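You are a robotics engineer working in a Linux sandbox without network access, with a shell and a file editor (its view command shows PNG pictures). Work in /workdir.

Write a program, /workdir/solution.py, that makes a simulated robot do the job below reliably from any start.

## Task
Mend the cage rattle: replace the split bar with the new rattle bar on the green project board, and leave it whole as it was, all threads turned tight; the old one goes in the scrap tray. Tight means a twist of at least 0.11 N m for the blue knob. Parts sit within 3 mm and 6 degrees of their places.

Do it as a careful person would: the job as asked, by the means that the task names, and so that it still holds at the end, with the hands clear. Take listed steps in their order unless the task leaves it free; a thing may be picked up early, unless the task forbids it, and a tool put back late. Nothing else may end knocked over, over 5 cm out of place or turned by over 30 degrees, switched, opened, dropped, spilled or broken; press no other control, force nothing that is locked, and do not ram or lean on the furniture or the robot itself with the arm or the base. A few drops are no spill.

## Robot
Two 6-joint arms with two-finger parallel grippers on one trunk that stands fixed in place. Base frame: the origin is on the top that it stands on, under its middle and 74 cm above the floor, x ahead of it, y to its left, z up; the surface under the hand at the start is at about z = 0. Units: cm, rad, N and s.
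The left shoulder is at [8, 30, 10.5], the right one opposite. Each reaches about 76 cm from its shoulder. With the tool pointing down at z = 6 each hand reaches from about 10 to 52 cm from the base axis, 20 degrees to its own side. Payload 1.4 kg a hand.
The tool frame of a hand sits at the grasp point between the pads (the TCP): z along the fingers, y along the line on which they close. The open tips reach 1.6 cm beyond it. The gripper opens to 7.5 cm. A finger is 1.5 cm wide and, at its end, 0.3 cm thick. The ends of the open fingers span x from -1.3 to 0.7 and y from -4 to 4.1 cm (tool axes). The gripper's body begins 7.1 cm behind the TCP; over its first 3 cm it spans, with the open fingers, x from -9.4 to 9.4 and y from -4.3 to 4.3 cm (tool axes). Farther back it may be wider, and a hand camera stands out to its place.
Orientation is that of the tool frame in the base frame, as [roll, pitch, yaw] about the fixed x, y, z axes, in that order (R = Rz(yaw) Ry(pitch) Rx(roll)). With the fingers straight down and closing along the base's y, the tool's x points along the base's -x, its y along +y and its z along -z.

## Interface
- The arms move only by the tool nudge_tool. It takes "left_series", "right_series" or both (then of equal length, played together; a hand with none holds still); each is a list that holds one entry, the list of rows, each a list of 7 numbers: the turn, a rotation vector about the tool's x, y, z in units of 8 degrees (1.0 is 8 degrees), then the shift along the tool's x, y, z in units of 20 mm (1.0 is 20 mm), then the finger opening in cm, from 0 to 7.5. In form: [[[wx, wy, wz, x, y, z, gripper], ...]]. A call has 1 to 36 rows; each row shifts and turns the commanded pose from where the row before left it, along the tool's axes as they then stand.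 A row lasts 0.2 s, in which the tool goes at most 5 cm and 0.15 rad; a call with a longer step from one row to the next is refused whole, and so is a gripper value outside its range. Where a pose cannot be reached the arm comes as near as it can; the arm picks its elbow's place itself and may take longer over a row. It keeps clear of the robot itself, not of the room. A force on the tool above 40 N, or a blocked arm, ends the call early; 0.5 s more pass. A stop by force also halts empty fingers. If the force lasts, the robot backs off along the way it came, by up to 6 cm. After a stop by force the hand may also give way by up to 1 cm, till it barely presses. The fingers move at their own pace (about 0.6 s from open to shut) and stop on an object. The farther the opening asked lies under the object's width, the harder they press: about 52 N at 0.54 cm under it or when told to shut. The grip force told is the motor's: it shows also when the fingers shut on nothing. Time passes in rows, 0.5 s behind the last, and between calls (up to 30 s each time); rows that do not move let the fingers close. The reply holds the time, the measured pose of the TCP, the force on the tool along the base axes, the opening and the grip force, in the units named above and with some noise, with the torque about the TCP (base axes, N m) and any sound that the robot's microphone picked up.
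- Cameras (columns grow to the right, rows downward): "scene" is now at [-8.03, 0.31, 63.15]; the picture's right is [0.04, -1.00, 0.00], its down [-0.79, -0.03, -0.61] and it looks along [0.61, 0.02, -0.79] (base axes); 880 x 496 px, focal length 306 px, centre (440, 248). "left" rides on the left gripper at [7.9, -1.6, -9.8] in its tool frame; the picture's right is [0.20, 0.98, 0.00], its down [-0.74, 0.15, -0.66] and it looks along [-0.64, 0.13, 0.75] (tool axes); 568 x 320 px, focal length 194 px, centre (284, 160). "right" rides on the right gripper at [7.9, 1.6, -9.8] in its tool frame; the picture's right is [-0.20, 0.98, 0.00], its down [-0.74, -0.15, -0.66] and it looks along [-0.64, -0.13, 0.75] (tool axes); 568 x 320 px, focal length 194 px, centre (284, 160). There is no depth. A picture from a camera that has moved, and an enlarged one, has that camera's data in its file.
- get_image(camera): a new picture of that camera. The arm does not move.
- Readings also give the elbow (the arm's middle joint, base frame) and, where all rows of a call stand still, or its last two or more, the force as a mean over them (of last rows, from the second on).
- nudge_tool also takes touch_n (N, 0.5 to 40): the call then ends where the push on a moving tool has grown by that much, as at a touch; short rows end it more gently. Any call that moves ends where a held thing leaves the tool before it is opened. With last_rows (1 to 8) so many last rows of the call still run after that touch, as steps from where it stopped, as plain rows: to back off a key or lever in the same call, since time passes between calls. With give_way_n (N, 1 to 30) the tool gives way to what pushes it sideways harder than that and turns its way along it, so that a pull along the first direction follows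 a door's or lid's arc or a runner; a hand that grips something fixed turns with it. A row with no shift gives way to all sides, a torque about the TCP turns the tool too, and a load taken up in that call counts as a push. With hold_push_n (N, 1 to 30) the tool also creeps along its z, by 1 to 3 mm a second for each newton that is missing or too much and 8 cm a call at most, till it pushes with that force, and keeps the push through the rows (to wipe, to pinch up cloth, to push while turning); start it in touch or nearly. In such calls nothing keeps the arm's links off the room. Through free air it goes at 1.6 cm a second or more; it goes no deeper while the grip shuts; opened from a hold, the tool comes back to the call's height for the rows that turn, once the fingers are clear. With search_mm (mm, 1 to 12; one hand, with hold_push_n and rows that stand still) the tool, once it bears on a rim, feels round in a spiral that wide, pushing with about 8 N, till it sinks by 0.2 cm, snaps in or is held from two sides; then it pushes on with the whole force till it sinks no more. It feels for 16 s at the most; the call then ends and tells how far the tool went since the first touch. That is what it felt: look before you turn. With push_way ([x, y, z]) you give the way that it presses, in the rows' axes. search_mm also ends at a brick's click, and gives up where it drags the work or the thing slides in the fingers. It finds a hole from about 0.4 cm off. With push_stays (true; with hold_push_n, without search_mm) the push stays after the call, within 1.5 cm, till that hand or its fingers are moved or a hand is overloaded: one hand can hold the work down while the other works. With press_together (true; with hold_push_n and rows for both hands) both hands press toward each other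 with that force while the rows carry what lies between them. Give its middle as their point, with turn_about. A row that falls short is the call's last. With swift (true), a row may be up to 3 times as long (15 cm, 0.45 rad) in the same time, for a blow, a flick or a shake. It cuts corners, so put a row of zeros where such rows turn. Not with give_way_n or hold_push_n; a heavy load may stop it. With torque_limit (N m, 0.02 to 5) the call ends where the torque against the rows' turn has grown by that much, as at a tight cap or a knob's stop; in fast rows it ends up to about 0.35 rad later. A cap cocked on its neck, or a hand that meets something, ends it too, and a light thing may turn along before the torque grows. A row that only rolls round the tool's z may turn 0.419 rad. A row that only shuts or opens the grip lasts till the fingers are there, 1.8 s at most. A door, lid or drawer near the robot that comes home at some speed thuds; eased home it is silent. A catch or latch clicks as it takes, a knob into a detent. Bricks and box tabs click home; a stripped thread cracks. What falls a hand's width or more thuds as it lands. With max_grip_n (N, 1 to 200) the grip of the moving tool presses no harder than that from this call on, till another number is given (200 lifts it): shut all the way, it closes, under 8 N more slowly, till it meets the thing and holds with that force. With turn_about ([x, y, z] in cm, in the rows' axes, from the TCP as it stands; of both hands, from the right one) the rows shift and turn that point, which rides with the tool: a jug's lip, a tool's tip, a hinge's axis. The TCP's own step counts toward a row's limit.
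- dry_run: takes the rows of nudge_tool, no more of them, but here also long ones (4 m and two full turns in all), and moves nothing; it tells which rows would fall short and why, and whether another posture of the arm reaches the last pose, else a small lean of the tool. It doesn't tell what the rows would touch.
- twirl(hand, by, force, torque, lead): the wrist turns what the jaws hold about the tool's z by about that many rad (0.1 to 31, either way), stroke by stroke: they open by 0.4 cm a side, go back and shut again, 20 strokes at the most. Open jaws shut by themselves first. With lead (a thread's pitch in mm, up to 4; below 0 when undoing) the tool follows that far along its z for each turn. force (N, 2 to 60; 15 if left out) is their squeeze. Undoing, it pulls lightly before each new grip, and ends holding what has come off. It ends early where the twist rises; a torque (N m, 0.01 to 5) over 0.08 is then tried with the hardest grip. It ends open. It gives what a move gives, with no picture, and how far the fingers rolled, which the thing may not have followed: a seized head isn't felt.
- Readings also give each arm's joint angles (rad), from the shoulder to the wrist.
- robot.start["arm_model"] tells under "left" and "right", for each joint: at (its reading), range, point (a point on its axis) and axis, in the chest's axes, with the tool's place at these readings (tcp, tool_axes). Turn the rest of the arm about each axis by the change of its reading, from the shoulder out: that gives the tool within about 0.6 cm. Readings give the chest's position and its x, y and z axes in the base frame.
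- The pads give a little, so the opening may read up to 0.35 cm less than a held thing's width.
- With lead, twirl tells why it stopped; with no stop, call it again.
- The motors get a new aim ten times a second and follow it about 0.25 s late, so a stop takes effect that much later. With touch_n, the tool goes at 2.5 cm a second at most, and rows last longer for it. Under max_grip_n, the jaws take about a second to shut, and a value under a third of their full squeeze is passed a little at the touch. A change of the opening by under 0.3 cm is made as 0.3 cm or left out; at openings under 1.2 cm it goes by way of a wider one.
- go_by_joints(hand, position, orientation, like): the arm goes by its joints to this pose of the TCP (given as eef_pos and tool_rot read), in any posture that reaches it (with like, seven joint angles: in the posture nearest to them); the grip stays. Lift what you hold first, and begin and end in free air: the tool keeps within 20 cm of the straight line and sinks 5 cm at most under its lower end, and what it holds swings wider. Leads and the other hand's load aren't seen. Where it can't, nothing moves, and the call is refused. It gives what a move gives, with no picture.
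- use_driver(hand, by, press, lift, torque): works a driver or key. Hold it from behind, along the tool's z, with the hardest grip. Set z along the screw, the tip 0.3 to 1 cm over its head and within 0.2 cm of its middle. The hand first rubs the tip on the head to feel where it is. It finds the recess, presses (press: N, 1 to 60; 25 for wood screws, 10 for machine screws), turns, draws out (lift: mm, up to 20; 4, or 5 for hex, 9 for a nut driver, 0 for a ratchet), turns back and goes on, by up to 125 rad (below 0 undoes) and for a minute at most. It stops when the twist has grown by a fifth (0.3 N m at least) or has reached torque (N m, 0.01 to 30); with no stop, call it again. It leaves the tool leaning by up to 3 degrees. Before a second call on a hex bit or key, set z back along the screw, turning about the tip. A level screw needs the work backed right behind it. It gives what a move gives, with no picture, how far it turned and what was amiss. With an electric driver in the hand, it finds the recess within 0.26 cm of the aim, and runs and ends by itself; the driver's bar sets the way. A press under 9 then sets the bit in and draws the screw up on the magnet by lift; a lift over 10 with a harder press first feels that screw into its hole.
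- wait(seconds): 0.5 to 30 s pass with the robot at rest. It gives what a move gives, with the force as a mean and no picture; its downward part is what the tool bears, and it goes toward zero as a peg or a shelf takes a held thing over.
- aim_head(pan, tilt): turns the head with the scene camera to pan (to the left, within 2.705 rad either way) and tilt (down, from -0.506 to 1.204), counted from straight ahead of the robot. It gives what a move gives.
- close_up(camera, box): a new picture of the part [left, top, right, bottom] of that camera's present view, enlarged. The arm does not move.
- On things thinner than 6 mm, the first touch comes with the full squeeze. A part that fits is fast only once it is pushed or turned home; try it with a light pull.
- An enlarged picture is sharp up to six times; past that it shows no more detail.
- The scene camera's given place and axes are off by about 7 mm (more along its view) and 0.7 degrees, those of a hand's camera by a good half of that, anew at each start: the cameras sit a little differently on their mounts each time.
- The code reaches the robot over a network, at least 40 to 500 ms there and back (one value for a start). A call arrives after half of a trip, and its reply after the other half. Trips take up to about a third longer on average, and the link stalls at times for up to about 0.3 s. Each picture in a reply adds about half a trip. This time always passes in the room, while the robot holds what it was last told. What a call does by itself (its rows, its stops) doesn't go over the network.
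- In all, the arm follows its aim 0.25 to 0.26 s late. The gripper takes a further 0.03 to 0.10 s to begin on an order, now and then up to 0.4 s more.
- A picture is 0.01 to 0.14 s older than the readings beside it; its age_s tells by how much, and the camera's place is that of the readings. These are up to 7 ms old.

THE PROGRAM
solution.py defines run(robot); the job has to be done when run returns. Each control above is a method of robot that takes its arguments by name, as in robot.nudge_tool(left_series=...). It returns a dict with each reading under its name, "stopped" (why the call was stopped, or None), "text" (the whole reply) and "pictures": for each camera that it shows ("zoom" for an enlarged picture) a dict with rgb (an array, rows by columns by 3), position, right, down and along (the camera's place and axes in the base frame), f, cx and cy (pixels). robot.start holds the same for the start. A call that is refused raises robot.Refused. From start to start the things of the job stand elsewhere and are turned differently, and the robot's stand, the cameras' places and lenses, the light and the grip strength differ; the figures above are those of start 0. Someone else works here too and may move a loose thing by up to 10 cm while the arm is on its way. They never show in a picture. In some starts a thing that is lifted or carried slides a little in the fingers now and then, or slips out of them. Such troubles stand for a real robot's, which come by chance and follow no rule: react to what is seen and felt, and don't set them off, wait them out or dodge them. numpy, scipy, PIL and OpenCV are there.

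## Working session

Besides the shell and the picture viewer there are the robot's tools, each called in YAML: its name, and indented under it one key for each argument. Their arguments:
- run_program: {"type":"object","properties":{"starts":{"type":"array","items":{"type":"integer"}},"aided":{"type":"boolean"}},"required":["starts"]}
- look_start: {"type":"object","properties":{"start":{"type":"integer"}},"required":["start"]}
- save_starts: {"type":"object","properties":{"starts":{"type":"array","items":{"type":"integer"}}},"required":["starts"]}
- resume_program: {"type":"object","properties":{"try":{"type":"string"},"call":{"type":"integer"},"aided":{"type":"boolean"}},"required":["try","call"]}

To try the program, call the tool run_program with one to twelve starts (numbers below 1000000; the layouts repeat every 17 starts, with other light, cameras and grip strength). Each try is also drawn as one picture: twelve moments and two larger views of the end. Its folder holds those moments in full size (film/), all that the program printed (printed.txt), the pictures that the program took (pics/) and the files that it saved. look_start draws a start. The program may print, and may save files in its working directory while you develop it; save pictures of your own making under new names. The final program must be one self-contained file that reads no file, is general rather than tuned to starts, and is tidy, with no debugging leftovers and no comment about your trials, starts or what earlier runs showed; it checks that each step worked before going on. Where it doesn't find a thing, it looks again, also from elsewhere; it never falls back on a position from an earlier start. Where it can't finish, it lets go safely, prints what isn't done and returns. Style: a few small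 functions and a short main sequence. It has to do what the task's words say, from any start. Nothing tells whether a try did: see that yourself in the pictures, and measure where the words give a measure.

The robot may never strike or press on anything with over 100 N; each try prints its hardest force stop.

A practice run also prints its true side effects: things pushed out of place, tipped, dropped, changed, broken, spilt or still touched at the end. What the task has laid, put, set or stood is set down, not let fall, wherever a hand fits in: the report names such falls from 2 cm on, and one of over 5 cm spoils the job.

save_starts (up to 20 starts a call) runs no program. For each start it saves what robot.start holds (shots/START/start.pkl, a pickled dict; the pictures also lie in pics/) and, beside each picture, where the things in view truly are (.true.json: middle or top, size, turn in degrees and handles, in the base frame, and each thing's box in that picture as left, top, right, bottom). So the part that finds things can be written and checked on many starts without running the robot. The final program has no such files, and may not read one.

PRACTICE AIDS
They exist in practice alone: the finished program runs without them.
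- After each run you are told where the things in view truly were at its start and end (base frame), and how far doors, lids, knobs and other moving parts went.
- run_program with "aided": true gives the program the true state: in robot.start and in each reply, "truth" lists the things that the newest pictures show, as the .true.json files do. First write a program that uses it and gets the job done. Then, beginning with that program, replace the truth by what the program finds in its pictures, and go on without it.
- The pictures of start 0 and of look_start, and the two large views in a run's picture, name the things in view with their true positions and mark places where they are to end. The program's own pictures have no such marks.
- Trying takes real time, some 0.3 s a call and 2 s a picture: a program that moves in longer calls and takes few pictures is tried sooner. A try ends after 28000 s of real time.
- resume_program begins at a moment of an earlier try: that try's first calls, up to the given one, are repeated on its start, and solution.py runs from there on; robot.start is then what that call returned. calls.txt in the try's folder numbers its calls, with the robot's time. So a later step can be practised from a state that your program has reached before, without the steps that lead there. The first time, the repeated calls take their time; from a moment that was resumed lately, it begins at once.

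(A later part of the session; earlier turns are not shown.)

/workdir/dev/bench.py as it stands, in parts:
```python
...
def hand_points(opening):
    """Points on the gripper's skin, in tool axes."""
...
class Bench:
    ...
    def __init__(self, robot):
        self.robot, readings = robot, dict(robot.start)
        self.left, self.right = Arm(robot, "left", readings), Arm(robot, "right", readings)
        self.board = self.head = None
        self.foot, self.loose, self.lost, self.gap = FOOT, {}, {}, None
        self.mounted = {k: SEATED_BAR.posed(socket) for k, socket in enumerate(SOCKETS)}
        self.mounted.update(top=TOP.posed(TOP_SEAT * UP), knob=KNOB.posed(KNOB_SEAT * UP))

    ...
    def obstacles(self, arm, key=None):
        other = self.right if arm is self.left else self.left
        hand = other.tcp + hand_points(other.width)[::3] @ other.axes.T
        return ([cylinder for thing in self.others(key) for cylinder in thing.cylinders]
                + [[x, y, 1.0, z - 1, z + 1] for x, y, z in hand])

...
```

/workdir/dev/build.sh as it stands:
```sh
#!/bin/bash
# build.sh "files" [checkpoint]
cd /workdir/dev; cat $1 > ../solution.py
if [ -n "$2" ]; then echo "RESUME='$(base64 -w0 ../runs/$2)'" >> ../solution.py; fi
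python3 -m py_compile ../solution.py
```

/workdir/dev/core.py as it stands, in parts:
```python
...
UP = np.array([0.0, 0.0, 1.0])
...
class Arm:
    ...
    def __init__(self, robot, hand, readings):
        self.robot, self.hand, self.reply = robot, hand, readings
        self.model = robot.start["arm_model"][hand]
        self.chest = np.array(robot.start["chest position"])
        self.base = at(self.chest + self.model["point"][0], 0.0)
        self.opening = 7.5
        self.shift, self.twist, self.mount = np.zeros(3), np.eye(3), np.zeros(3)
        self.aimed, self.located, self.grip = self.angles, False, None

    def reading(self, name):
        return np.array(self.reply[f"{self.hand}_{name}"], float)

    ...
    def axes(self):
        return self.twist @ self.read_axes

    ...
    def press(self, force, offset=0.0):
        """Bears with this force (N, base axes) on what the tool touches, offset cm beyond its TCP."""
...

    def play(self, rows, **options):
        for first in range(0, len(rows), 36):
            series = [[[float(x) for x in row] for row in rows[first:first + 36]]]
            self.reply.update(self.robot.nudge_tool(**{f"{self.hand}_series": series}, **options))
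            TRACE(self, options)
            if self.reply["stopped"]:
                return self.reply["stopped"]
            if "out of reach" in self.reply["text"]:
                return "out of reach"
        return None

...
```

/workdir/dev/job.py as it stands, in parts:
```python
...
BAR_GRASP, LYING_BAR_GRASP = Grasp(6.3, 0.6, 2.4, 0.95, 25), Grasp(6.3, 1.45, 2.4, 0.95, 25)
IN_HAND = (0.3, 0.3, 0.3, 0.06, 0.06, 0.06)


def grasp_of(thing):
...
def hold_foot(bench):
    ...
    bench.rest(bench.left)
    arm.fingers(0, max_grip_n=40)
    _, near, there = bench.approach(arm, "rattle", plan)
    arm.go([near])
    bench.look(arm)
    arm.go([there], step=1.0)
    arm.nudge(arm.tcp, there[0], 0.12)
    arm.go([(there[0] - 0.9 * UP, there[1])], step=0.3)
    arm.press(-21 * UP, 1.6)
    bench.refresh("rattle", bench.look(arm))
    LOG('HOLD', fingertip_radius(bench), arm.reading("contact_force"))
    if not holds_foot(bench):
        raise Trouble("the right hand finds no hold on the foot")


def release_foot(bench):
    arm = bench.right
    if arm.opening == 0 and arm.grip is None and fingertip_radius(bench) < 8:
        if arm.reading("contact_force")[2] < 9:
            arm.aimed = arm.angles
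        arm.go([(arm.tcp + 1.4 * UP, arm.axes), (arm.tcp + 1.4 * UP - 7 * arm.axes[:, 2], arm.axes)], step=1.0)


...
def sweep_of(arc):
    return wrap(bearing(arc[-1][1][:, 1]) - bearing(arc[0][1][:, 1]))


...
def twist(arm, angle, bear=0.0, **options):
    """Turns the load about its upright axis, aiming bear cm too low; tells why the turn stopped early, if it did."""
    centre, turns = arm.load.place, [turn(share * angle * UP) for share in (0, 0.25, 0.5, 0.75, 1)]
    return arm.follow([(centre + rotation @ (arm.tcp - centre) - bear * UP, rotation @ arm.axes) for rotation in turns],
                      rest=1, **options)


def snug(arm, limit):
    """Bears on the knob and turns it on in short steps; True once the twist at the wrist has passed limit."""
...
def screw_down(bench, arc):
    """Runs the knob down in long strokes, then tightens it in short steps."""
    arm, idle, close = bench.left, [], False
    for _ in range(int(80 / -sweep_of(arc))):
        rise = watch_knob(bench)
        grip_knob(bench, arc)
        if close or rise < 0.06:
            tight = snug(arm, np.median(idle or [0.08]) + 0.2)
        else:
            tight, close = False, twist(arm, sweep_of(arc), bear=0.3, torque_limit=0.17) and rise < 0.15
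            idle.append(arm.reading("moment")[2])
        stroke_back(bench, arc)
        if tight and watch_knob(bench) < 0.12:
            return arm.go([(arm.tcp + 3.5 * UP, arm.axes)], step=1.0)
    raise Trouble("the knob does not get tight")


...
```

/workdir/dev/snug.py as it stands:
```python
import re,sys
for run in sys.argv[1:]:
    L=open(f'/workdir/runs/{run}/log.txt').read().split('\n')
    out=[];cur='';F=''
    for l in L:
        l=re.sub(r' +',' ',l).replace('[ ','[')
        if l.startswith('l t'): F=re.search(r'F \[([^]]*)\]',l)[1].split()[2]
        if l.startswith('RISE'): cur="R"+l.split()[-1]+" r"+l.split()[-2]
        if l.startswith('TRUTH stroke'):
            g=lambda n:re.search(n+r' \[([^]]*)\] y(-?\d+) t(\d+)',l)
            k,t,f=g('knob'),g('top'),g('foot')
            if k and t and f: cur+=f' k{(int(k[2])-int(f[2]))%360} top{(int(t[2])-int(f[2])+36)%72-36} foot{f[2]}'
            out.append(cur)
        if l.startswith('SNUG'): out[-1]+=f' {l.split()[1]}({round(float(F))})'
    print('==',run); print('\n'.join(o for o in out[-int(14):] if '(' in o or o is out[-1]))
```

```bash
cd /workdir; python3 dev/snug.py 041_start0 041_start14; grep -c "torque grew" runs/041_start*/log.txt runs/040_start*/log.txt
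```

```text
== 041_start0
R0.046 r2.64 k354 top1 foot97 0.03(8) 0.07(8) 0.11(7) 0.05(9) 0.05(11) 0.09(4) 0.08(9) 0.06(4)
R0.051 r2.57 k303 top0 foot97 0.08(3) 0.07(4) 0.04(4) 0.05(4) 0.06(0) 0.06(3) 0.09(5) 0.05(1)
R0.036 r2.53 k249 top0 foot97 0.06(4) 0.05(4) 0.03(4) 0.03(5) 0.08(6) 0.09(7) 0.07(9) 0.09(6)
R0.037 r2.53 k204 top1 foot96 0.05(3) 0.07(5) 0.08(3) 0.06(4) 0.11(5) 0.08(6) 0.05(7) 0.07(5)
R0.029 r2.57 k158 top0 foot96 0.08(0) 0.08(0) 0.09(4) 0.04(6) 0.07(3) 0.09(6) 0.08(6) 0.08(6)
R0.017 r2.59 k113 top1 foot95 0.08(9) 0.09(5) 0.1(9) 0.1(2) 0.14(6) 0.17(9) 0.17(9) 0.15(6)
R0.007 r2.6 k72 top-1 foot94 0.15(8) 0.23(8) 0.22(6) 0.26(9) 0.29(5) 0.34(6)
R-0.003 r2.56 k41 top-1 foot93
== 041_start14
R0.058 r2.56 k354 top0 foot95 0.07(7) 0.07(1) 0.06(7) 0.09(9) 0.09(6) 0.06(2) 0.05(5) 0.09(4)
R0.053 r2.58 k307 top0 foot95 0.07(4) 0.06(0) 0.04(2) 0.03(2) 0.04(0) 0.06(-1) 0.08(1) 0.08(-7)
R0.044 r2.58 k263 top0 foot94 0.04(0) 0.07(3) 0.08(0) 0.04(1) 0.04(2) 0.12(0) 0.04(1) 0.04(0)
R0.04 r2.6 k217 top0 foot94 0.06(8) 0.09(5) 0.08(4) 0.11(5) 0.07(0) 0.07(4) 0.07(4) 0.05(1)
R0.039 r2.59 k172 top-6 foot94 0.08(2) 0.07(2) 0.09(0) 0.09(2) 0.12(-6) 0.13(4) 0.13(0) 0.13(-1)
R0.029 r2.58 k131 top-4 foot92 0.12(5) 0.15(0) 0.18(4) 0.18(6) 0.22(0) 0.23(0) 0.27(4) 0.26(3)
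R0.012 r2.53 k97 top-4 foot84 0.22(8) 0.31(9) 0.36(8)
R0.018 r2.51 k81 top-3 foot83
runs/041_start0/log.txt:2
runs/041_start1/log.txt:8
runs/041_start14/log.txt:3
runs/040_start0/log.txt:0
runs/040_start1/log.txt:1
runs/040_start10/log.txt:0
runs/040_start12/log.txt:0
runs/040_start13/log.txt:0
runs/040_start14/log.txt:0
runs/040_start15/log.txt:0
runs/040_start2/log.txt:0
```

```bash
cd /workdir; grep -E "torque_limit" runs/041_start{0,14}/log.txt | sed -E 's/ +/ /g' | sed -E 's/.*(yaw [-0-9]+).*(F \[[^]]*\] M \[[^]]*\]).*0.17\} ?(stopped in row [0-9]+)?.*/\1 \2 \3/' | head -50
```

```text
yaw -112 F [-2.2 3.2 7.8] M [0.1 0.11 0.05] 
yaw -113 F [-1.7 4.2 4.4] M [0.04 0.05 0.05] 
yaw -113 F [-1. 4.6 4.4] M [-0.05 0.09 0.04] 
yaw -113 F [-0.5 4.1 4.3] M [0.07 0.13 0.08] 
yaw -112 F [-1.7 5.1 3.1] M [0.01 0.06 0.08] 
yaw -114 F [-2.3 4.6 1.9] M [0.02 0.04 0.06] 
yaw -112 F [0. 3.9 7.5] M [0.06 0.16 0.07] 
yaw 5 F [-1.7 2.6 0.4] M [ 0.18 0.08 -0.05] stopped in row 4
yaw -112 F [-1.4 3.1 2.5] M [0.02 0.2 0.13] 
yaw -112 F [-2.1 2.9 4.3] M [0.03 0.16 0.05] 
yaw -113 F [-1.7 3.5 6.6] M [-0.01 0.14 0.11] 
yaw -113 F [-2.6 4.6 6.8] M [-0.06 0.02 0.06] 
yaw -113 F [-2.2 4.1 4.3] M [0.03 0.06 0.04] 
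yaw -112 F [-2.3 4. 6.4] M [-0.06 -0.07 0.04] 
yaw -113 F [-2.3 3.7 5.9] M [ 0.04 -0.2 0.05] 
yaw 3 F [-2.2 3.1 -0.5] M [ 0.2 -0.05 -0.07] stopped in row 5
yaw -100 F [-2. 2.2 2.7] M [0.04 0. 0.07] 
yaw -101 F [ 3. -1.4 7.4] M [-0.05 0.13 0.07] 
yaw -101 F [-4.2 4.6 0.3] M [-0.1 0.05 0.05] 
yaw -101 F [-1.8 1.3 2.9] M [ 0. -0.03 0.06] 
yaw -101 F [-3.8 3. 1.4] M [-0.02 -0.03 0.07] 
yaw 17 F [-4.8 4.5 0.8] M [ 0.02 0.02 -0.07] stopped in row 4
yaw -100 F [-4. 2.8 0.1] M [-0.08 -0.04 0.05] 
yaw -100 F [-4.1 3.5 1.8] M [0.03 0.02 0.07] 
yaw -101 F [-3.5 4. -0.4] M [-0.03 -0.02 0.07] 
yaw -100 F [ 0.5 -0.1 5. ] M [ 0.1 0.2 -0.03] stopped in row 23
yaw -100 F [-4.4 3.3 0.2] M [0.01 0.1 0.05] 
yaw -100 F [-2.8 3.5 0.8] M [0.01 0.22 0.06] 
yaw -101 F [ 1.2 -0.2 4.2] M [-0.01 0.27 -0.03] stopped in row 23
yaw -100 F [-3.3 3. 0.6] M [0.12 0.18 0.06] 
yaw -100 F [ 3.4 -2.4 8.8] M [0.06 0. 0.08] 
```

```bash
cd /workdir; for s in 041_start0 041_start14 041_start1 040_start10 040_start12 040_start13; do grep -E "^TRUTH (survey|finish)" runs/$s/log.txt | sed -E 's/ +/ /g' | grep -oE "(blue knob|foot|top) \[[^]]*\] y-?[0-9]+" | tr '\n' ';'; echo; done; ls runs/041_start14; grep -A12 "CHECKPOINT survey" runs/041_start14/log.txt | head -0; grep -E "^l t.*w 2\.[56]" runs/041_start14/log.txt | head -6 | sed -E 's/ +/ /g' | cut -c1-160
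```

```text
top [27.01 3.16 8.7 ] y90;blue knob [27.01 3.16 11.1 ] y90;foot [27.01 3.16 5.7 ] y90;top [27.11 2.56 8.7 ] y93;blue knob [27.11 2.56 11.1 ] y134;foot [27.11 2.56 5.7 ] y93;
top [38.64 1.88 8.7 ] y90;blue knob [38.64 1.88 11.1 ] y90;foot [38.64 1.88 5.7 ] y90;top [39.64 1.58 8.7 ] y82;blue knob [39.64 1.68 11.1 ] y166;foot [39.64 1.68 5.7 ] y83;
top [33.68 -3.41 8.7 ] y90;blue knob [33.68 -3.41 11.1 ] y90;foot [33.68 -3.41 5.7 ] y90;
top [32.34 -3.28 8.7 ] y90;blue knob [32.34 -3.28 11.1 ] y90;foot [32.34 -3.28 5.7 ] y90;top [32.84 -3.18 8.7 ] y160;blue knob [32.84 -3.18 11.1 ] y154;foot [32.84 -3.18 5.7 ] y89;
top [38.43 3.58 8.7 ] y90;blue knob [38.43 3.58 11.1 ] y90;foot [38.43 3.58 5.7 ] y90;top [39.23 3.18 8.7 ] y85;blue knob [39.23 3.18 11.1 ] y136;foot [39.23 3.18 5.7 ] y85;
top [37.91 2.46 8.7 ] y90;blue knob [37.91 2.46 11.1 ] y90;foot [37.91 2.46 5.7 ] y90;top [38.41 2.36 8.7 ] y87;blue knob [38.41 2.36 11.1 ] y140;foot [38.41 2.36 5.7 ] y88;
calls.txt
ck_finish.pkl
ck_fit_new_bar.pkl
ck_put_knob_back.pkl
ck_put_top_back.pkl
ck_scrap_split_bar.pkl
ck_survey.pkl
ck_take_knob_off.pkl
ck_take_top_off.pkl
film
film.png
log.txt
pics
printed.txt
solution.py
l t 46.3 p [38.82 2.18 12.03] yaw -102 z [-0.07 -0.28] F [-5.8 3.6 0. ] M [ 0.02 -0.22 0.07] w 2.65 35.0 {'max_grip_n': 40} oF [-1.0, -0.5, 21.8]
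l t 51.5 p [38.32 1.92 11.94] yaw 18 z [0.27 0.07] F [-3.5 2.6 6. ] M [ 0.14 0.07 -0.03] w 2.52 33.4 oF [-0.1, 0.4, 21.8]
l t 60.5 p [38.75 2.14 11.98] yaw -101 z [-0.05 -0.29] F [ 5.3 -2.6 4.4] M [0.02 0.08 0.07] w 2.68 35.0 {'max_grip_n': 40} oF [-1.8, 0.1, 22.4]
l t 65.7 p [38.17 1.91 11.83] yaw 19 z [0.27 0.1 ] F [-3.6 1.9 5.6] M [ 0.18 0.13 -0.06] w 2.68 35.6 oF [-1.9, -1.2, 22.1]
l t 75.7 p [38.69 2.21 12.04] yaw -100 z [-0.04 -0.29] F [ 4.9 -3.1 0.6] M [0.12 0.21 0. ] w 2.68 34.3 {'max_grip_n': 40} oF [-1.9, -0.6, 22.2]
l t 80.9 p [38.11 1.81 11.83] yaw 19 z [0.27 0.11] F [-0.7 -1.3 3.5] M [ 0.19 0.17 -0.08] w 2.52 32.9 oF [-1.8, 0.0, 21.6]
```

```bash
cd /workdir/dev; python3 - <<'E'
import re
c=open('core.py').read()
c=c.replace('''        self.aimed, self.located, self.grip = self.angles, False, None
''','''        self.aimed, self.located, self.grip, self.other = self.angles, False, None, None
''')
c=c.replace('''            if self.reply["stopped"]:
                return self.reply["stopped"]
''','''            if self.reply["stopped"]:
                self.aimed, self.other.aimed = self.angles, self.other.angles
                return self.reply["stopped"]
''')
c=c.replace('''    def play(self, rows, **options):
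''','''    def play(self, rows, **options):
        """Plays rows and tells why they stopped early, if they did. A stop leaves both arms aimed at where they are."""
''')
open('core.py','w').write(c)
b=open('bench.py').read()
b=b.replace('''        self.board = self.head = None
''','''        self.left.other, self.right.other = self.right, self.left
        self.board = self.head = None
''')
b=b.replace('''        other = self.right if arm is self.left else self.left
        hand = other.tcp + hand_points(other.width)[::3] @ other.axes.T
''','''        hand = arm.other.tcp + hand_points(arm.other.width)[::3] @ arm.other.axes.T
''')
open('bench.py','w').write(b)
j=open('job.py').read()
j=j.replace('''IN_HAND = (0.3, 0.3, 0.3, 0.06, 0.06, 0.06)
''','''IN_HAND = (0.3, 0.3, 0.3, 0.06, 0.06, 0.06)
HOLD_FORCE = -21 * UP
''')
j=j.replace("arm.press(-21 * UP, 1.6)","arm.press(HOLD_FORCE, 1.6)")
j=j.replace('''        if arm.reading("contact_force")[2] < 9:
            arm.aimed = arm.angles
''','')
j=j.replace('''        if close or rise < 0.06:
            tight = snug(arm, np.median(idle or [0.08]) + 0.2)
        else:
            tight, close = False, twist(arm, sweep_of(arc), bear=0.3, torque_limit=0.17) and rise < 0.15
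            idle.append(arm.reading("moment")[2])
''','''        if close or rise < 0.06:
            tight = snug(arm, np.median(idle or [0.08]) + 0.2)
        elif twist(arm, sweep_of(arc), bear=0.3, torque_limit=0.22 if rise < 0.15 else 0.6):
            close = rise < 0.15
            bench.right.press(HOLD_FORCE, 1.6)
        else:
            idle.append(arm.reading("moment")[2])
''')
j=j.replace("arm, idle, close = bench.left, [], False","arm, idle, close, tight = bench.left, [], False, False")
open('job.py','w').write(j)
E
grep -n "torque_limit" job.py; cd ..; for r in runs/03[6-9]_* runs/04*; do [ -f $r/log.txt ] && awk -v r=$r '/CHECKPOINT put_top_back/{f=1} /^RISE/{last=$NF; if(first=="")first=$NF} END{print r, first, last}' $r/log.txt; done; dev/build.sh "core.py see.py bench.py dbg.py job.py"
```

```text
323:        elif twist(arm, sweep_of(arc), bear=0.3, torque_limit=0.22 if rise < 0.15 else 0.6):
runs/036_start2  
runs/036_start4  
runs/036_start7  
runs/037_start2  
runs/037_start7  
runs/038_start2 0.569 0.0241992587924571
runs/039_start2 0.04959901463070082 0.008795646786921907
runs/040_start0  
runs/040_start1 0.019 0.01
runs/040_start10 0.026 0.01
runs/040_start12 0.005 0.005
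runs/040_start13 0.012 0.005
runs/040_start14 0.02 0.606
runs/040_start15 0.003 0.569
runs/040_start2 0.013 0.592
runs/041_start0 0.011 -0.003
runs/041_start1 0.019 0.169
runs/041_start14 0.028 0.018
```

run_program:
  starts: [1,2,3,4,5,6,7,8]
  aided: true

```text
start 1: the program ran to its end; ended at 1175 s after 633 calls; force stops 0; side effects: none; picture: runs/042_start1/film.png
truly, at the start (base frame, cm): rattle bar middle [31.3, -1.4, 4.8], turned 90.0 degrees; rattle bar middle [31.3, -4.6, 4.8], turned 90.0 degrees; rattle bar middle [33.5, 10.0, 4.4], turned 90.0 degrees; rattle top middle [33.5, -3.0, 8.7], turned 90.0 degrees; blue knob middle [33.5, -3.0, 11.1], turned 90.0 degrees; rattle scrap top [33.5, -17.5, 1.2], turned 90.0 degrees; scrap tray middle [33.5, -17.5, 1.9], turned 90.0 degrees; pink t-shirt middle [18.9, 45.7, 3.2], its own corners (two of the hem, then the upper outer ends) [[29.1, 48.4, 0.2], [20.2, 49.9, 0.1], [11.6, 52.9, 0.3], [22.7, 36.4, 0.1]], the middle of its top edge [9.3, 42.3, 0.9], 23% lying open; rattle foot middle [33.5, -3.0, 5.7], turned 90.0 degrees; green project board middle [33.5, -3.0, 1.2], turned 90.0 degrees
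truly, at the end (base frame, cm): red rattle ring middle [34.5, -3.2, 3.0], turned 89.0 degrees; rattle bar middle [35.4, -0.6, 4.8], turned 90.0 degrees; rattle bar middle [32.4, -1.6, 4.8], turned 95.0 degrees; rattle bar middle [32.3, -4.7, 4.8], turned 94.0 degrees; rattle bar middle [35.3, -5.8, 4.8], turned 100.0 degrees; rattle top middle [34.6, -3.2, 8.7], turned 89.0 degrees; blue knob middle [34.5, -3.2, 11.1], turned 112.0 degrees; split bar middle [33.5, -18.0, 1.7], turned 113.0 degrees; rattle scrap top [34.0, -17.6, 1.2], turned 90.0 degrees; scrap tray middle [34.0, -17.6, 1.9], turned 90.0 degrees; pink t-shirt middle [18.9, 45.7, 3.2], its own corners (two of the hem, then the upper outer ends) [[29.1, 48.4, 0.2], [20.2, 49.9, 0.1], [11.6, 52.9, 0.3], [22.7, 36.4, 0.1]], the middle of its top edge [9.3, 42.3, 0.9], 23% lying open; rattle foot middle [34.5, -3.2, 5.7], turned 89.0 degrees; green project board middle [34.0, -3.1, 1.2], turned 90.0 degrees
The rattle is mended, its knob is tight and the split bar lies in the scrap tray.

start 2: the program ran to its end; ended at 1169 s after 767 calls; force stops 0; side effects: none; picture: runs/042_start2/film.png
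truly, at the start (base frame, cm): red rattle ring middle [38.5, 2.0, 3.0], turned 90.0 degrees; rattle bar middle [39.3, 4.6, 4.8], turned 90.0 degrees; rattle bar middle [36.3, 3.6, 4.8], turned 90.0 degrees; rattle bar middle [36.3, 0.4, 4.8], turned 90.0 degrees; rattle bar middle [38.5, 15.0, 4.4], turned 90.0 degrees; rattle top middle [38.5, 2.0, 8.7], turned 90.0 degrees; blue knob middle [38.5, 2.0, 11.1], turned 90.0 degrees; rattle scrap top [38.5, -12.5, 1.2], turned 90.0 degrees; scrap tray middle [38.5, -12.5, 1.9], turned 90.0 degrees; pink t-shirt middle [23.9, 50.7, 3.2], its own corners (two of the hem, then the upper outer ends) [[34.1, 53.4, 0.2], [25.2, 54.9, 0.1], [16.6, 57.9, 0.3], [27.7, 41.4, 0.1]], the middle of its top edge [14.3, 47.3, 0.9], 23% lying open; rattle foot middle [38.5, 2.0, 5.7], turned 90.0 degrees; green project board middle [38.5, 2.0, 1.2], turned 90.0 degrees
truly, at the end (base frame, cm): red rattle ring middle [38.9, 1.6, 3.0], turned 85.0 degrees; rattle bar middle [39.8, 4.1, 4.8], turned 92.0 degrees; rattle bar middle [36.8, 3.3, 4.8], turned 98.0 degrees; rattle bar middle [36.6, 0.1, 4.8], turned 93.0 degrees; rattle bar middle [39.5, -1.1, 4.8], turned 89.0 degrees; rattle top middle [38.8, 1.5, 8.7], turned 86.0 degrees; blue knob middle [38.8, 1.6, 11.1], turned 70.0 degrees; split bar middle [38.4, -12.4, 1.7], turned 119.0 degrees; rattle scrap top [38.8, -12.2, 1.2], turned 90.0 degrees; scrap tray middle [38.8, -12.2, 1.9], turned 90.0 degrees; pink t-shirt middle [23.9, 50.7, 3.2], its own corners (two of the hem, then the upper outer ends) [[34.1, 53.4, 0.2], [25.2, 54.9, 0.1], [16.6, 57.9, 0.3], [27.7, 41.4, 0.1]], the middle of its top edge [14.3, 47.3, 0.9], 23% lying open; green project board middle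 [38.8, 2.3, 1.2], turned 90.0 degrees; rattle foot middle [38.8, 1.6, 5.7], turned 87.0 degrees
While trying to put the top back: the left arm was stopped on its way (stopped in row 7 (left hand): the held thing left the tool; the commanded pose is now the measured one).
The rattle is mended, its knob is tight and the split bar lies in the scrap tray.

start 3: the program ran to its end; ended at 965 s after 661 calls; force stops 0; side effects: none; picture: runs/042_start3/film.png
truly, at the start (base frame, cm): rattle bar middle [26.3, 3.6, 4.8], turned 90.0 degrees; rattle bar middle [26.3, 0.4, 4.8], turned 90.0 degrees; rattle bar middle [28.5, 15.0, 4.4], turned 90.0 degrees; rattle top middle [28.5, 2.0, 8.7], turned 90.0 degrees; blue knob middle [28.5, 2.0, 11.1], turned 90.0 degrees; rattle scrap top [28.5, -12.5, 1.2], turned 90.0 degrees; scrap tray middle [28.5, -12.5, 1.9], turned 90.0 degrees; rattle foot middle [28.5, 2.0, 5.7], turned 90.0 degrees; green project board middle [28.5, 2.0, 1.2], turned 90.0 degrees; pink t-shirt middle [13.9, 50.7, 3.2], its own corners (two of the hem, then the upper outer ends) [[24.1, 53.4, 0.2], [15.2, 54.9, 0.1], [6.6, 57.9, 0.3], [17.7, 41.4, 0.1]], the middle of its top edge [4.3, 47.3, 0.9], 23% lying open
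truly, at the end (base frame, cm): red rattle ring middle [29.3, 1.4, 3.0], turned 80.0 degrees; rattle bar middle [27.5, 3.4, 4.8], turned 81.0 degrees; rattle bar middle [26.9, 0.3, 4.8], turned 83.0 degrees; rattle bar middle [29.7, -1.2, 4.8], turned 81.0 degrees; rattle top middle [29.4, 1.4, 8.7], turned 79.0 degrees; blue knob middle [29.4, 1.4, 11.1], turned 180.0 degrees; split bar middle [28.5, -12.8, 1.7], turned 128.0 degrees; rattle scrap top [28.6, -12.6, 1.2], turned 90.0 degrees; scrap tray middle [28.6, -12.6, 1.9], turned 90.0 degrees; pink t-shirt middle [13.9, 50.7, 3.2], its own corners (two of the hem, then the upper outer ends) [[24.1, 53.4, 0.2], [15.2, 54.9, 0.1], [6.6, 57.9, 0.3], [17.7, 41.4, 0.1]], the middle of its top edge [4.3, 47.3, 0.9], 23% lying open; rattle foot middle [29.4, 1.4, 5.7], turned 79.0 degrees; green project board middle [28.6, 1.9, 1.2], turned 90.0 degrees
The rattle is mended, its knob is tight and the split bar lies in the scrap tray.

start 4: the program ran to its end; ended at 947 s after 658 calls; force stops 0; side effects: none; picture: runs/042_start4/film.png
truly, at the start (base frame, cm): rattle bar middle [31.3, -1.4, 4.8], turned 90.0 degrees; rattle bar middle [31.3, -4.6, 4.8], turned 90.0 degrees; rattle bar middle [33.5, 10.0, 4.4], turned 90.0 degrees; rattle top middle [33.5, -3.0, 8.7], turned 90.0 degrees; blue knob middle [33.5, -3.0, 11.1], turned 90.0 degrees; rattle scrap top [33.5, -17.5, 1.2], turned 90.0 degrees; scrap tray middle [33.5, -17.5, 1.9], turned 90.0 degrees; pink t-shirt middle [18.9, 45.7, 3.2], its own corners (two of the hem, then the upper outer ends) [[29.1, 48.4, 0.2], [20.2, 49.9, 0.1], [11.6, 52.9, 0.3], [22.7, 36.4, 0.1]], the middle of its top edge [9.3, 42.3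, 0.9], 23% lying open; rattle foot middle [33.5, -3.0, 5.7], turned 90.0 degrees; green project board middle [33.5, -3.0, 1.2], turned 90.0 degrees
truly, at the end (base frame, cm): red rattle ring middle [34.6, -3.2, 3.0], turned 88.0 degrees; rattle bar middle [35.5, -0.7, 4.8], turned 94.0 degrees; rattle bar middle [32.4, -1.6, 4.8], turned 91.0 degrees; rattle bar middle [32.3, -4.7, 4.8], turned 91.0 degrees; rattle bar middle [35.3, -5.8, 4.8], turned 94.0 degrees; rattle top middle [34.5, -3.2, 8.7], turned 89.0 degrees; blue knob middle [34.5, -3.2, 11.1], turned 141.0 degrees; split bar middle [33.5, -17.5, 1.7], turned 113.0 degrees; rattle scrap top [33.9, -17.4, 1.2], turned 90.0 degrees; scrap tray middle [33.9, -17.4, 1.9], turned 90.0 degrees; pink t-shirt middle [18.9, 45.7, 3.2], its own corners (two of the hem, then the upper outer ends) [[29.1, 48.4, 0.2], [20.2, 49.9, 0.1], [11.6, 52.9, 0.3], [22.7, 36.4, 0.1]], the middle of its top edge [9.3, 42.3, 0.9], 23% lying open; rattle foot middle [34.5, -3.2, 5.7], turned 89.0 degrees; green project board middle [33.9, -2.9, 1.2], turned 90.0 degrees
The rattle is mended, its knob is tight and the split bar lies in the scrap tray.

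start 5: the program ran to its end; ended at 377 s after 267 calls; force stops 0; side effects: none; picture: runs/042_start5/film.png
truly, at the start (base frame, cm): red rattle ring middle [38.5, 2.0, 3.0], turned 90.0 degrees; rattle bar middle [39.3, 4.6, 4.8], turned 90.0 degrees; rattle bar middle [36.3, 3.6, 4.8], turned 90.0 degrees; rattle bar middle [36.3, 0.4, 4.8], turned 90.0 degrees; rattle bar middle [38.5, 15.0, 4.4], turned 90.0 degrees; rattle top middle [38.5, 2.0, 8.7], turned 90.0 degrees; blue knob middle [38.5, 2.0, 11.1], turned 90.0 degrees; rattle scrap top [38.5, -12.5, 1.2], turned 90.0 degrees; scrap tray middle [38.5, -12.5, 1.9], turned 90.0 degrees; pink t-shirt middle [23.9, 50.7, 3.2], its own corners (two of the hem, then the upper outer ends) [[34.1, 53.4, 0.2], [25.2, 54.9, 0.1], [16.6, 57.9, 0.3], [27.7, 41.4, 0.1]], the middle of its top edge [14.3, 47.3, 0.9], 23% lying open; rattle foot middle [38.5, 2.0, 5.7], turned 90.0 degrees; green project board middle [38.5, 2.0, 1.2], turned 90.0 degrees
truly, at the end (base frame, cm): red rattle ring middle [38.6, 1.9, 3.0], turned 96.0 degrees; yellow rattle ring middle [38.6, 1.9, 4.5], turned 96.0 degrees; rattle bar middle [39.1, 4.4, 4.8], turned 94.0 degrees; rattle bar middle [36.3, 3.1, 4.8], turned 95.0 degrees; rattle bar middle [36.6, 0.0, 4.8], turned 96.0 degrees; rattle bar middle [39.7, -0.7, 4.8], turned 96.0 degrees; rattle bar middle [38.7, 15.1, 4.4], turned 90.0 degrees; rattle top middle [38.6, 1.8, 8.7], turned 96.0 degrees; blue knob middle [31.3, 15.0, 1.9], turned 39.0 degrees; split bar middle [41.3, 2.1, 4.8], turned 96.0 degrees; rattle scrap top [38.7, -12.4, 1.2], turned 90.0 degrees; pink t-shirt middle [23.9, 50.7, 3.2], its own corners (two of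 the hem, then the upper outer ends) [[34.1, 53.4, 0.2], [25.2, 54.9, 0.1], [16.6, 57.9, 0.3], [27.7, 41.4, 0.1]], the middle of its top edge [14.3, 47.3, 0.9], 23% lying open; scrap tray middle [38.7, -12.4, 1.9], turned 90.0 degrees; rattle foot middle [38.6, 1.8, 5.7], turned 97.0 degrees; green project board middle [38.7, 2.1, 1.2], turned 90.0 degrees
While trying to take the knob off: the left arm was stopped on its way (stopped in row 16 (left hand): the held thing left the tool; the commanded pose is now the measured one).
While trying to take the knob off: the left hand has no clear way to the knob.
While trying to take the knob off: neither hand can get at the fallen knob.
While trying to take the knob off: neither hand can get at the fallen knob.
While trying to take the knob off: neither hand can get at the fallen knob.
While trying to take the knob off: neither hand can get at the fallen knob.
While trying to take the knob off: neither hand can get at the fallen knob.
While trying to take the knob off: neither hand can get at the fallen knob.
Not done: take the knob off; take the top off; lay the split bar in the scrap tray; stand the new bar in the free socket; put the top back; screw the knob on tight; take the hands clear and see that the rattle stands whole.

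start 6: the program ran to its end; ended at 1141 s after 839 calls; force stops 0; side effects: none; picture: runs/042_start6/film.png
truly, at the start (base frame, cm): rattle bar middle [31.3, -1.4, 4.8], turned 90.0 degrees; rattle bar middle [31.3, -4.6, 4.8], turned 90.0 degrees; rattle bar middle [33.5, 10.0, 4.4], turned 90.0 degrees; rattle top middle [33.5, -3.0, 8.7], turned 90.0 degrees; blue knob middle [33.5, -3.0, 11.1], turned 90.0 degrees; rattle scrap top [33.5, -17.5, 1.2], turned 90.0 degrees; scrap tray middle [33.5, -17.5, 1.9], turned 90.0 degrees; pink t-shirt middle [18.9, 45.7, 3.2], its own corners (two of the hem, then the upper outer ends) [[29.1, 48.4, 0.2], [20.2, 49.9, 0.1], [11.6, 52.9, 0.3], [22.7, 36.4, 0.1]], the middle of its top edge [9.3, 42.3, 0.9], 23% lying open; rattle foot middle [33.5, -3.0, 5.7], turned 90.0 degrees; green project board middle [33.5, -3.0, 1.2], turned 90.0 degrees
truly, at the end (base frame, cm): red rattle ring middle [35.8, -4.5, 3.0], turned 57.0 degrees; rattle bar middle [34.9, -2.0, 4.8], turned 51.0 degrees; rattle bar middle [33.1, -4.7, 4.8], turned 53.0 degrees; rattle bar middle [35.1, -7.2, 4.8], turned 54.0 degrees; rattle top middle [35.8, -4.6, 8.7], turned 57.0 degrees; blue knob middle [35.8, -4.5, 11.1], turned 95.0 degrees; split bar middle [34.0, -17.4, 1.7], turned 116.0 degrees; rattle scrap top [34.0, -17.6, 1.2], turned 90.0 degrees; scrap tray middle [34.0, -17.6, 1.9], turned 90.0 degrees; pink t-shirt middle [18.9, 45.7, 3.2], its own corners (two of the hem, then the upper outer ends) [[29.1, 48.4, 0.2], [20.2, 49.9, 0.1], [11.6, 52.9, 0.3], [22.7, 36.4, 0.1]], the middle of its top edge [9.3, 42.3, 0.9], 23% lying open; rattle foot middle [35.8, -4.5, 5.7], turned 57.0 degrees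; green project board middle [34.0, -3.1, 1.2], turned 90.0 degrees
While trying to screw the knob on tight: the left arm was stopped on its way (out of reach).
The rattle is mended, its knob is tight and the split bar lies in the scrap tray.

start 7: the program ran to its end; ended at 398 s after 270 calls; force stops 0; side effects: none; picture: runs/042_start7/film.png
truly, at the start (base frame, cm): rattle bar middle [39.3, 4.6, 4.8], turned 90.0 degrees; rattle bar middle [36.3, 3.6, 4.8], turned 90.0 degrees; rattle bar middle [36.3, 0.4, 4.8], turned 90.0 degrees; rattle bar middle [38.5, 15.0, 4.4], turned 90.0 degrees; rattle top middle [38.5, 2.0, 8.7], turned 90.0 degrees; blue knob middle [38.5, 2.0, 11.1], turned 90.0 degrees; split bar middle [41.2, 2.0, 4.8], turned 90.0 degrees; rattle scrap top [38.5, -12.5, 1.2], turned 90.0 degrees; scrap tray middle [38.5, -12.5, 1.9], turned 90.0 degrees; pink t-shirt middle [23.9, 50.7, 3.2], its own corners (two of the hem, then the upper outer ends) [[34.1, 53.4, 0.2], [25.2, 54.9, 0.1], [16.6, 57.9, 0.3], [27.7, 41.4, 0.1]], the middle of its top edge [14.3, 47.3, 0.9], 23% lying open; rattle foot middle [38.5, 2.0, 5.7], turned 90.0 degrees; green project board middle [38.5, 2.0, 1.2], turned 90.0 degrees
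truly, at the end (base frame, cm): red rattle ring middle [38.1, 2.0, 3.0], turned 96.0 degrees; rattle bar middle [38.6, 4.6, 4.8], turned 101.0 degrees; rattle bar middle [35.7, 3.3, 4.8], turned 100.0 degrees; rattle bar middle [36.0, 0.2, 4.8], turned 100.0 degrees; rattle bar middle [39.2, -0.5, 4.8], turned 98.0 degrees; rattle bar middle [38.6, 15.3, 4.4], turned 90.0 degrees; rattle top middle [38.1, 2.0, 8.7], turned 95.0 degrees; blue knob middle [38.5, 8.0, 1.9], turned 32.0 degrees; rattle scrap top [38.6, -12.2, 1.2], turned 90.0 degrees; scrap tray middle [38.6, -12.2, 1.9], turned 90.0 degrees; pink t-shirt middle [23.9, 50.7, 3.2], its own corners (two of the hem, then the upper outer ends) [[34.1, 53.4, 0.2], [25.2, 54.9, 0.1], [16.6, 57.9, 0.3], [27.7, 41.4, 0.1]], the middle of its top edge [14.3, 47.3, 0.9], 23% lying open; rattle foot middle [38.1, 1.9, 5.7], turned 97.0 degrees; green project board middle [38.6, 2.3, 1.2], turned 90.0 degrees
While trying to take the knob off: the left arm was stopped on its way (stopped in row 8 (left hand): the held thing left the tool; the commanded pose is now the measured one).
While trying to take the knob off: neither hand can get at the fallen knob.
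While trying to take the knob off: neither hand can get at the fallen knob.
While trying to take the knob off: neither hand can get at the fallen knob.
While trying to take the knob off: neither hand can get at the fallen knob.
While trying to take the knob off: neither hand can get at the fallen knob.
While trying to take the knob off: neither hand can get at the fallen knob.
While trying to take the knob off: neither hand can get at the fallen knob.
Not done: take the knob off; take the top off; lay the split bar in the scrap tray; stand the new bar in the free socket; put the top back; screw the knob on tight; take the hands clear and see that the rattle stands whole.

start 8: the program ran to its end; ended at 1011 s after 693 calls; force stops 0; side effects: none; picture: runs/042_start8/film.png
truly, at the start (base frame, cm): rattle bar middle [31.3, -1.4, 4.8], turned 90.0 degrees; rattle bar middle [31.3, -4.6, 4.8], turned 90.0 degrees; rattle bar middle [33.5, 10.0, 4.4], turned 90.0 degrees; rattle top middle [33.5, -3.0, 8.7], turned 90.0 degrees; blue knob middle [33.5, -3.0, 11.1], turned 90.0 degrees; rattle scrap top [33.5, -17.5, 1.2], turned 90.0 degrees; scrap tray middle [33.5, -17.5, 1.9], turned 90.0 degrees; pink t-shirt middle [18.9, 45.7, 3.2], its own corners (two of the hem, then the upper outer ends) [[29.1, 48.4, 0.2], [20.2, 49.9, 0.1], [11.6, 52.9, 0.3], [22.7, 36.4, 0.1]], the middle of its top edge [9.3, 42.3, 0.9], 23% lying open; rattle foot middle [33.5, -3.0, 5.7], turned 90.0 degrees; green project board middle [33.5, -3.0, 1.2], turned 90.0 degrees
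truly, at the end (base frame, cm): red rattle ring middle [34.9, -3.6, 3.0], turned 83.0 degrees; rattle bar middle [36.2, -1.3, 4.8], turned 79.0 degrees; rattle bar middle [33.1, -1.8, 4.8], turned 77.0 degrees; rattle bar middle [32.6, -4.9, 4.8], turned 78.0 degrees; rattle bar middle [35.4, -6.3, 4.8], turned 79.0 degrees; rattle top middle [35.0, -3.7, 8.7], turned 81.0 degrees; blue knob middle [35.0, -3.7, 11.1], turned 138.0 degrees; split bar middle [34.2, -17.2, 1.7], turned 112.0 degrees; rattle scrap top [34.0, -17.5, 1.2], turned 90.0 degrees; scrap tray middle [34.0, -17.5, 1.9], turned 90.0 degrees; pink t-shirt middle [18.9, 45.7, 3.2], its own corners (two of the hem, then the upper outer ends) [[29.1, 48.4, 0.2], [20.2, 49.9, 0.1], [11.6, 52.9, 0.3], [22.7, 36.4, 0.1]], the middle of its top edge [9.3, 42.3, 0.9], 23% lying open; rattle foot middle [35.0, -3.7, 5.7], turned 81.0 degrees; green project board middle [34.0, -3.0, 1.2], turned 90.0 degrees
While trying to stand the new bar in the free socket: the left arm was stopped on its way (stopped in row 8 (left hand): the held thing left the tool; the commanded pose is now the measured one).
The rattle is mended, its knob is tight and the split bar lies in the scrap tray.
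```

```bash
cd /workdir; python3 dev/snug.py 042_start{1,2,3,4,6,8}
```

```text
== 042_start1
R0.029 r2.71 k179 top0 foot93 0.05(5) 0.05(4) 0.07(1) 0.04(4) 0.07(5) 0.09(6) 0.08(2) 0.04(5)
R0.027 r2.74 k133 top1 foot92 0.03(5) 0.07(4) 0.07(0) 0.08(3) 0.07(3) 0.07(3) 0.09(2) 0.13(4)
R0.015 r2.73 k76 top0 foot92 0.1(2) 0.1(1) 0.15(0) 0.14(0) 0.16(2) 0.21(1) 0.18(0) 0.21(6)
R0.005 r2.69 k34 top0 foot89 0.28(5) 0.28(0)
R0.003 r2.67 k23 top0 foot89
== 042_start2
R0.04 r2.5 k321 top-1 foot93 0.08(6) 0.08(6) 0.05(6) 0.04(5) 0.07(3) 0.07(5) 0.09(4) 0.07(6)
R0.049 r2.5 k274 top-1 foot93 0.03(6) 0.06(6) 0.08(7) 0.04(3) 0.06(5) 0.06(1) 0.06(1) 0.07(4)
R0.045 r2.5 k221 top-1 foot93 0.04(4) 0.03(4) 0.05(6) 0.04(6) 0.07(3) 0.11(3) 0.08(6) 0.08(2)
R0.026 r2.51 k173 top0 foot92 0.03(5) 0.09(1) 0.06(0) 0.07(0) 0.08(0) 0.08(5) 0.07(4) 0.04(2)
R0.02 r2.51 k126 top-1 foot92 0.01(4) 0.06(3) 0.06(1) 0.04(0) 0.09(1) 0.06(-1) 0.07(3) 0.07(4)
R0.026 r2.52 k82 top-1 foot92 0.04(0) 0.09(2) 0.05(3) 0.08(5) 0.08(-1) 0.1(6) 0.12(2) 0.12(12)
R0.013 r2.51 k41 top-1 foot91 0.08(3) 0.12(1) 0.17(4) 0.18(5) 0.19(0) 0.2(0) 0.21(6) 0.28(7)
R0.005 r2.52 k358 top-2 foot89 0.23(4) 0.26(5) 0.26(0)
R-0.005 r2.52 k343 top-1 foot87
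== 042_start3
R0.055 r2.59 k45 top1 foot91 0.03(6) 0.07(4) 0.05(6) 0.08(5) 0.06(5) 0.04(4) 0.05(5) 0.05(1)
R0.044 r2.64 k358 top0 foot91 0.1(6) 0.09(3) 0.05(4) 0.07(0) 0.06(7) 0.06(2) 0.06(1) 0.07(0)
R0.032 r2.65 k311 top0 foot91 0.06(6) 0.07(3) 0.09(6) 0.08(4) 0.09(6) 0.08(4) 0.06(3) 0.09(4)
R0.026 r2.63 k264 top1 foot90 0.06(6) 0.04(4) 0.06(3) 0.08(4) 0.06(2) 0.08(5) 0.09(3) 0.06(6)
R0.019 r2.64 k211 top0 foot90 0.05(4) 0.08(4) 0.04(5) 0.05(4) 0.03(5) 0.07(3) 0.08(4) 0.08(0)
R0.017 r2.65 k166 top0 foot89 0.06(6) 0.09(7) 0.14(1) 0.13(0) 0.15(1) 0.16(2) 0.15(7) 0.18(1)
R0.007 r2.67 k123 top-1 foot88 0.11(5) 0.17(5) 0.21(5) 0.19(2) 0.21(3) 0.3(3)
R-0.005 r2.71 k101 top0 foot79
== 042_start4
R0.053 r2.41 k7 top0 foot93 0.05(7) 0.08(8) 0.04(3) 0.04(3) 0.06(4) 0.06(5) 0.13(2) 0.06(4)
R0.058 r2.42 k321 top0 foot93 0.1(3) 0.08(2) 0.1(4) 0.05(1) 0.08(5) 0.08(1) 0.07(7) 0.05(7)
R0.04 r2.42 k275 top0 foot93 0.06(2) 0.05(0) 0.04(3) 0.08(0) 0.04(3) 0.05(2) 0.06(1) 0.06(0)
R0.044 r2.44 k229 top1 foot92 0.08(2) 0.1(4) 0.07(1) 0.07(0) 0.09(2) 0.09(0) 0.07(2) 0.05(1)
R0.035 r2.44 k183 top0 foot92 0.03(2) 0.11(2) 0.09(2) 0.08(0) 0.07(6) 0.11(5) 0.03(0) 0.08(5)
R0.025 r2.45 k136 top0 foot92 0.05(6) 0.04(0) 0.04(0) 0.07(4) 0.11(4) 0.1(1) 0.1(1) 0.1(5)
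R0.027 r2.44 k92 top-1 foot91 0.11(4) 0.14(4) 0.18(0) 0.2(1) 0.27(0) 0.22(-2) 0.3(0) 0.31(3)
R0.012 r2.44 k51 top-1 foot89
== 042_start6
R0.111 r2.52 k121 top-1 foot88 0.08(6) 0.06(2) 0.05(5) 0.12(3) 0.06(4) 0.12(4) 0.1(5) 0.05(0)
R0.1 r2.51 k81 top-1 foot88 0.07(7) 0.1(5) 0.13(6) 0.08(3) 0.09(6) 0.1(7) 0.08(6) 0.07(4)
R0.082 r2.53 k35 top0 foot87 0.05(0) 0.09(0) 0.08(2) 0.07(3) 0.04(0) 0.09(2) 0.04(2) 0.07(-1)
R0.058 r2.55 k349 top-1 foot87 0.05(0) 0.08(3) 0.12(0) 0.08(0) 0.04(0) 0.07(3) 0.08(-1) 0.08(0)
R0.043 r2.52 k304 top-1 foot87 0.08(1) 0.07(0) 0.06(0) 0.07(0) 0.07(4) 0.06(3) 0.08(4) 0.08(0)
R0.037 r2.55 k260 top0 foot86 0.11(3) 0.05(0) 0.09(0) 0.05(3) 0.1(0) 0.09(3) 0.05(4) 0.09(1)
R0.03 r2.54 k215 top-1 foot86 0.04(6) 0.09(0) 0.08(1) 0.08(1) 0.09(3) 0.09(4) 0.07(-1) 0.07(2)
R0.019 r2.55 k171 top-1 foot86 0.06(6) 0.04(5) 0.06(6) 0.07(2) 0.09(5) 0.11(4) 0.05(1) 0.1(0)
R0.015 r2.59 k125 top-1 foot86 0.04(6) 0.13(2) 0.1(4) 0.12(0) 0.11(3) 0.09(3) 0.12(3) 0.13(-1)
R-0.0 r2.57 k83 top-2 foot84 0.15(4) 0.22(1) 0.2(-1) 0.28(0) 0.27(-3) 0.26(0) 0.33(-7)
R-0.005 r2.45 k57 top-1 foot75 0.2(7) 0.3(7) 0.24(5) 0.3(5) 0.26(0) 0.3(3) 0.35(0)
R-0.003 r2.35 k37 top-1 foot57
== 042_start8
R0.058 r2.57 k322 top0 foot90 0.09(6) 0.07(5) 0.07(6) 0.07(4) 0.11(3) 0.09(4) 0.08(1) 0.07(0)
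R0.036 r2.58 k276 top0 foot90 0.09(5) 0.04(0) 0.06(1) 0.08(4) 0.1(0) 0.11(4) 0.06(8) 0.07(0)
R0.021 r2.6 k230 top1 foot89 0.05(1) 0.07(8) 0.05(3) 0.05(1) 0.1(9) 0.09(4) 0.06(9) 0.08(8)
R0.02 r2.57 k184 top1 foot89 0.11(5) 0.05(6) 0.1(-1) 0.06(4) 0.07(-2) 0.05(-3) 0.08(-6) 0.07(0)
R0.027 r2.6 k138 top0 foot89 0.1(6) 0.09(4) 0.08(4) 0.07(4) 0.04(-5) 0.06(4) 0.09(-2) 0.11(-1)
R0.007 r2.57 k91 top-1 foot89 0.11(2) 0.15(0) 0.14(4) 0.19(3) 0.22(2) 0.22(4) 0.28(0) 0.31(3)
R-0.002 r2.51 k57 top0 foot81
```

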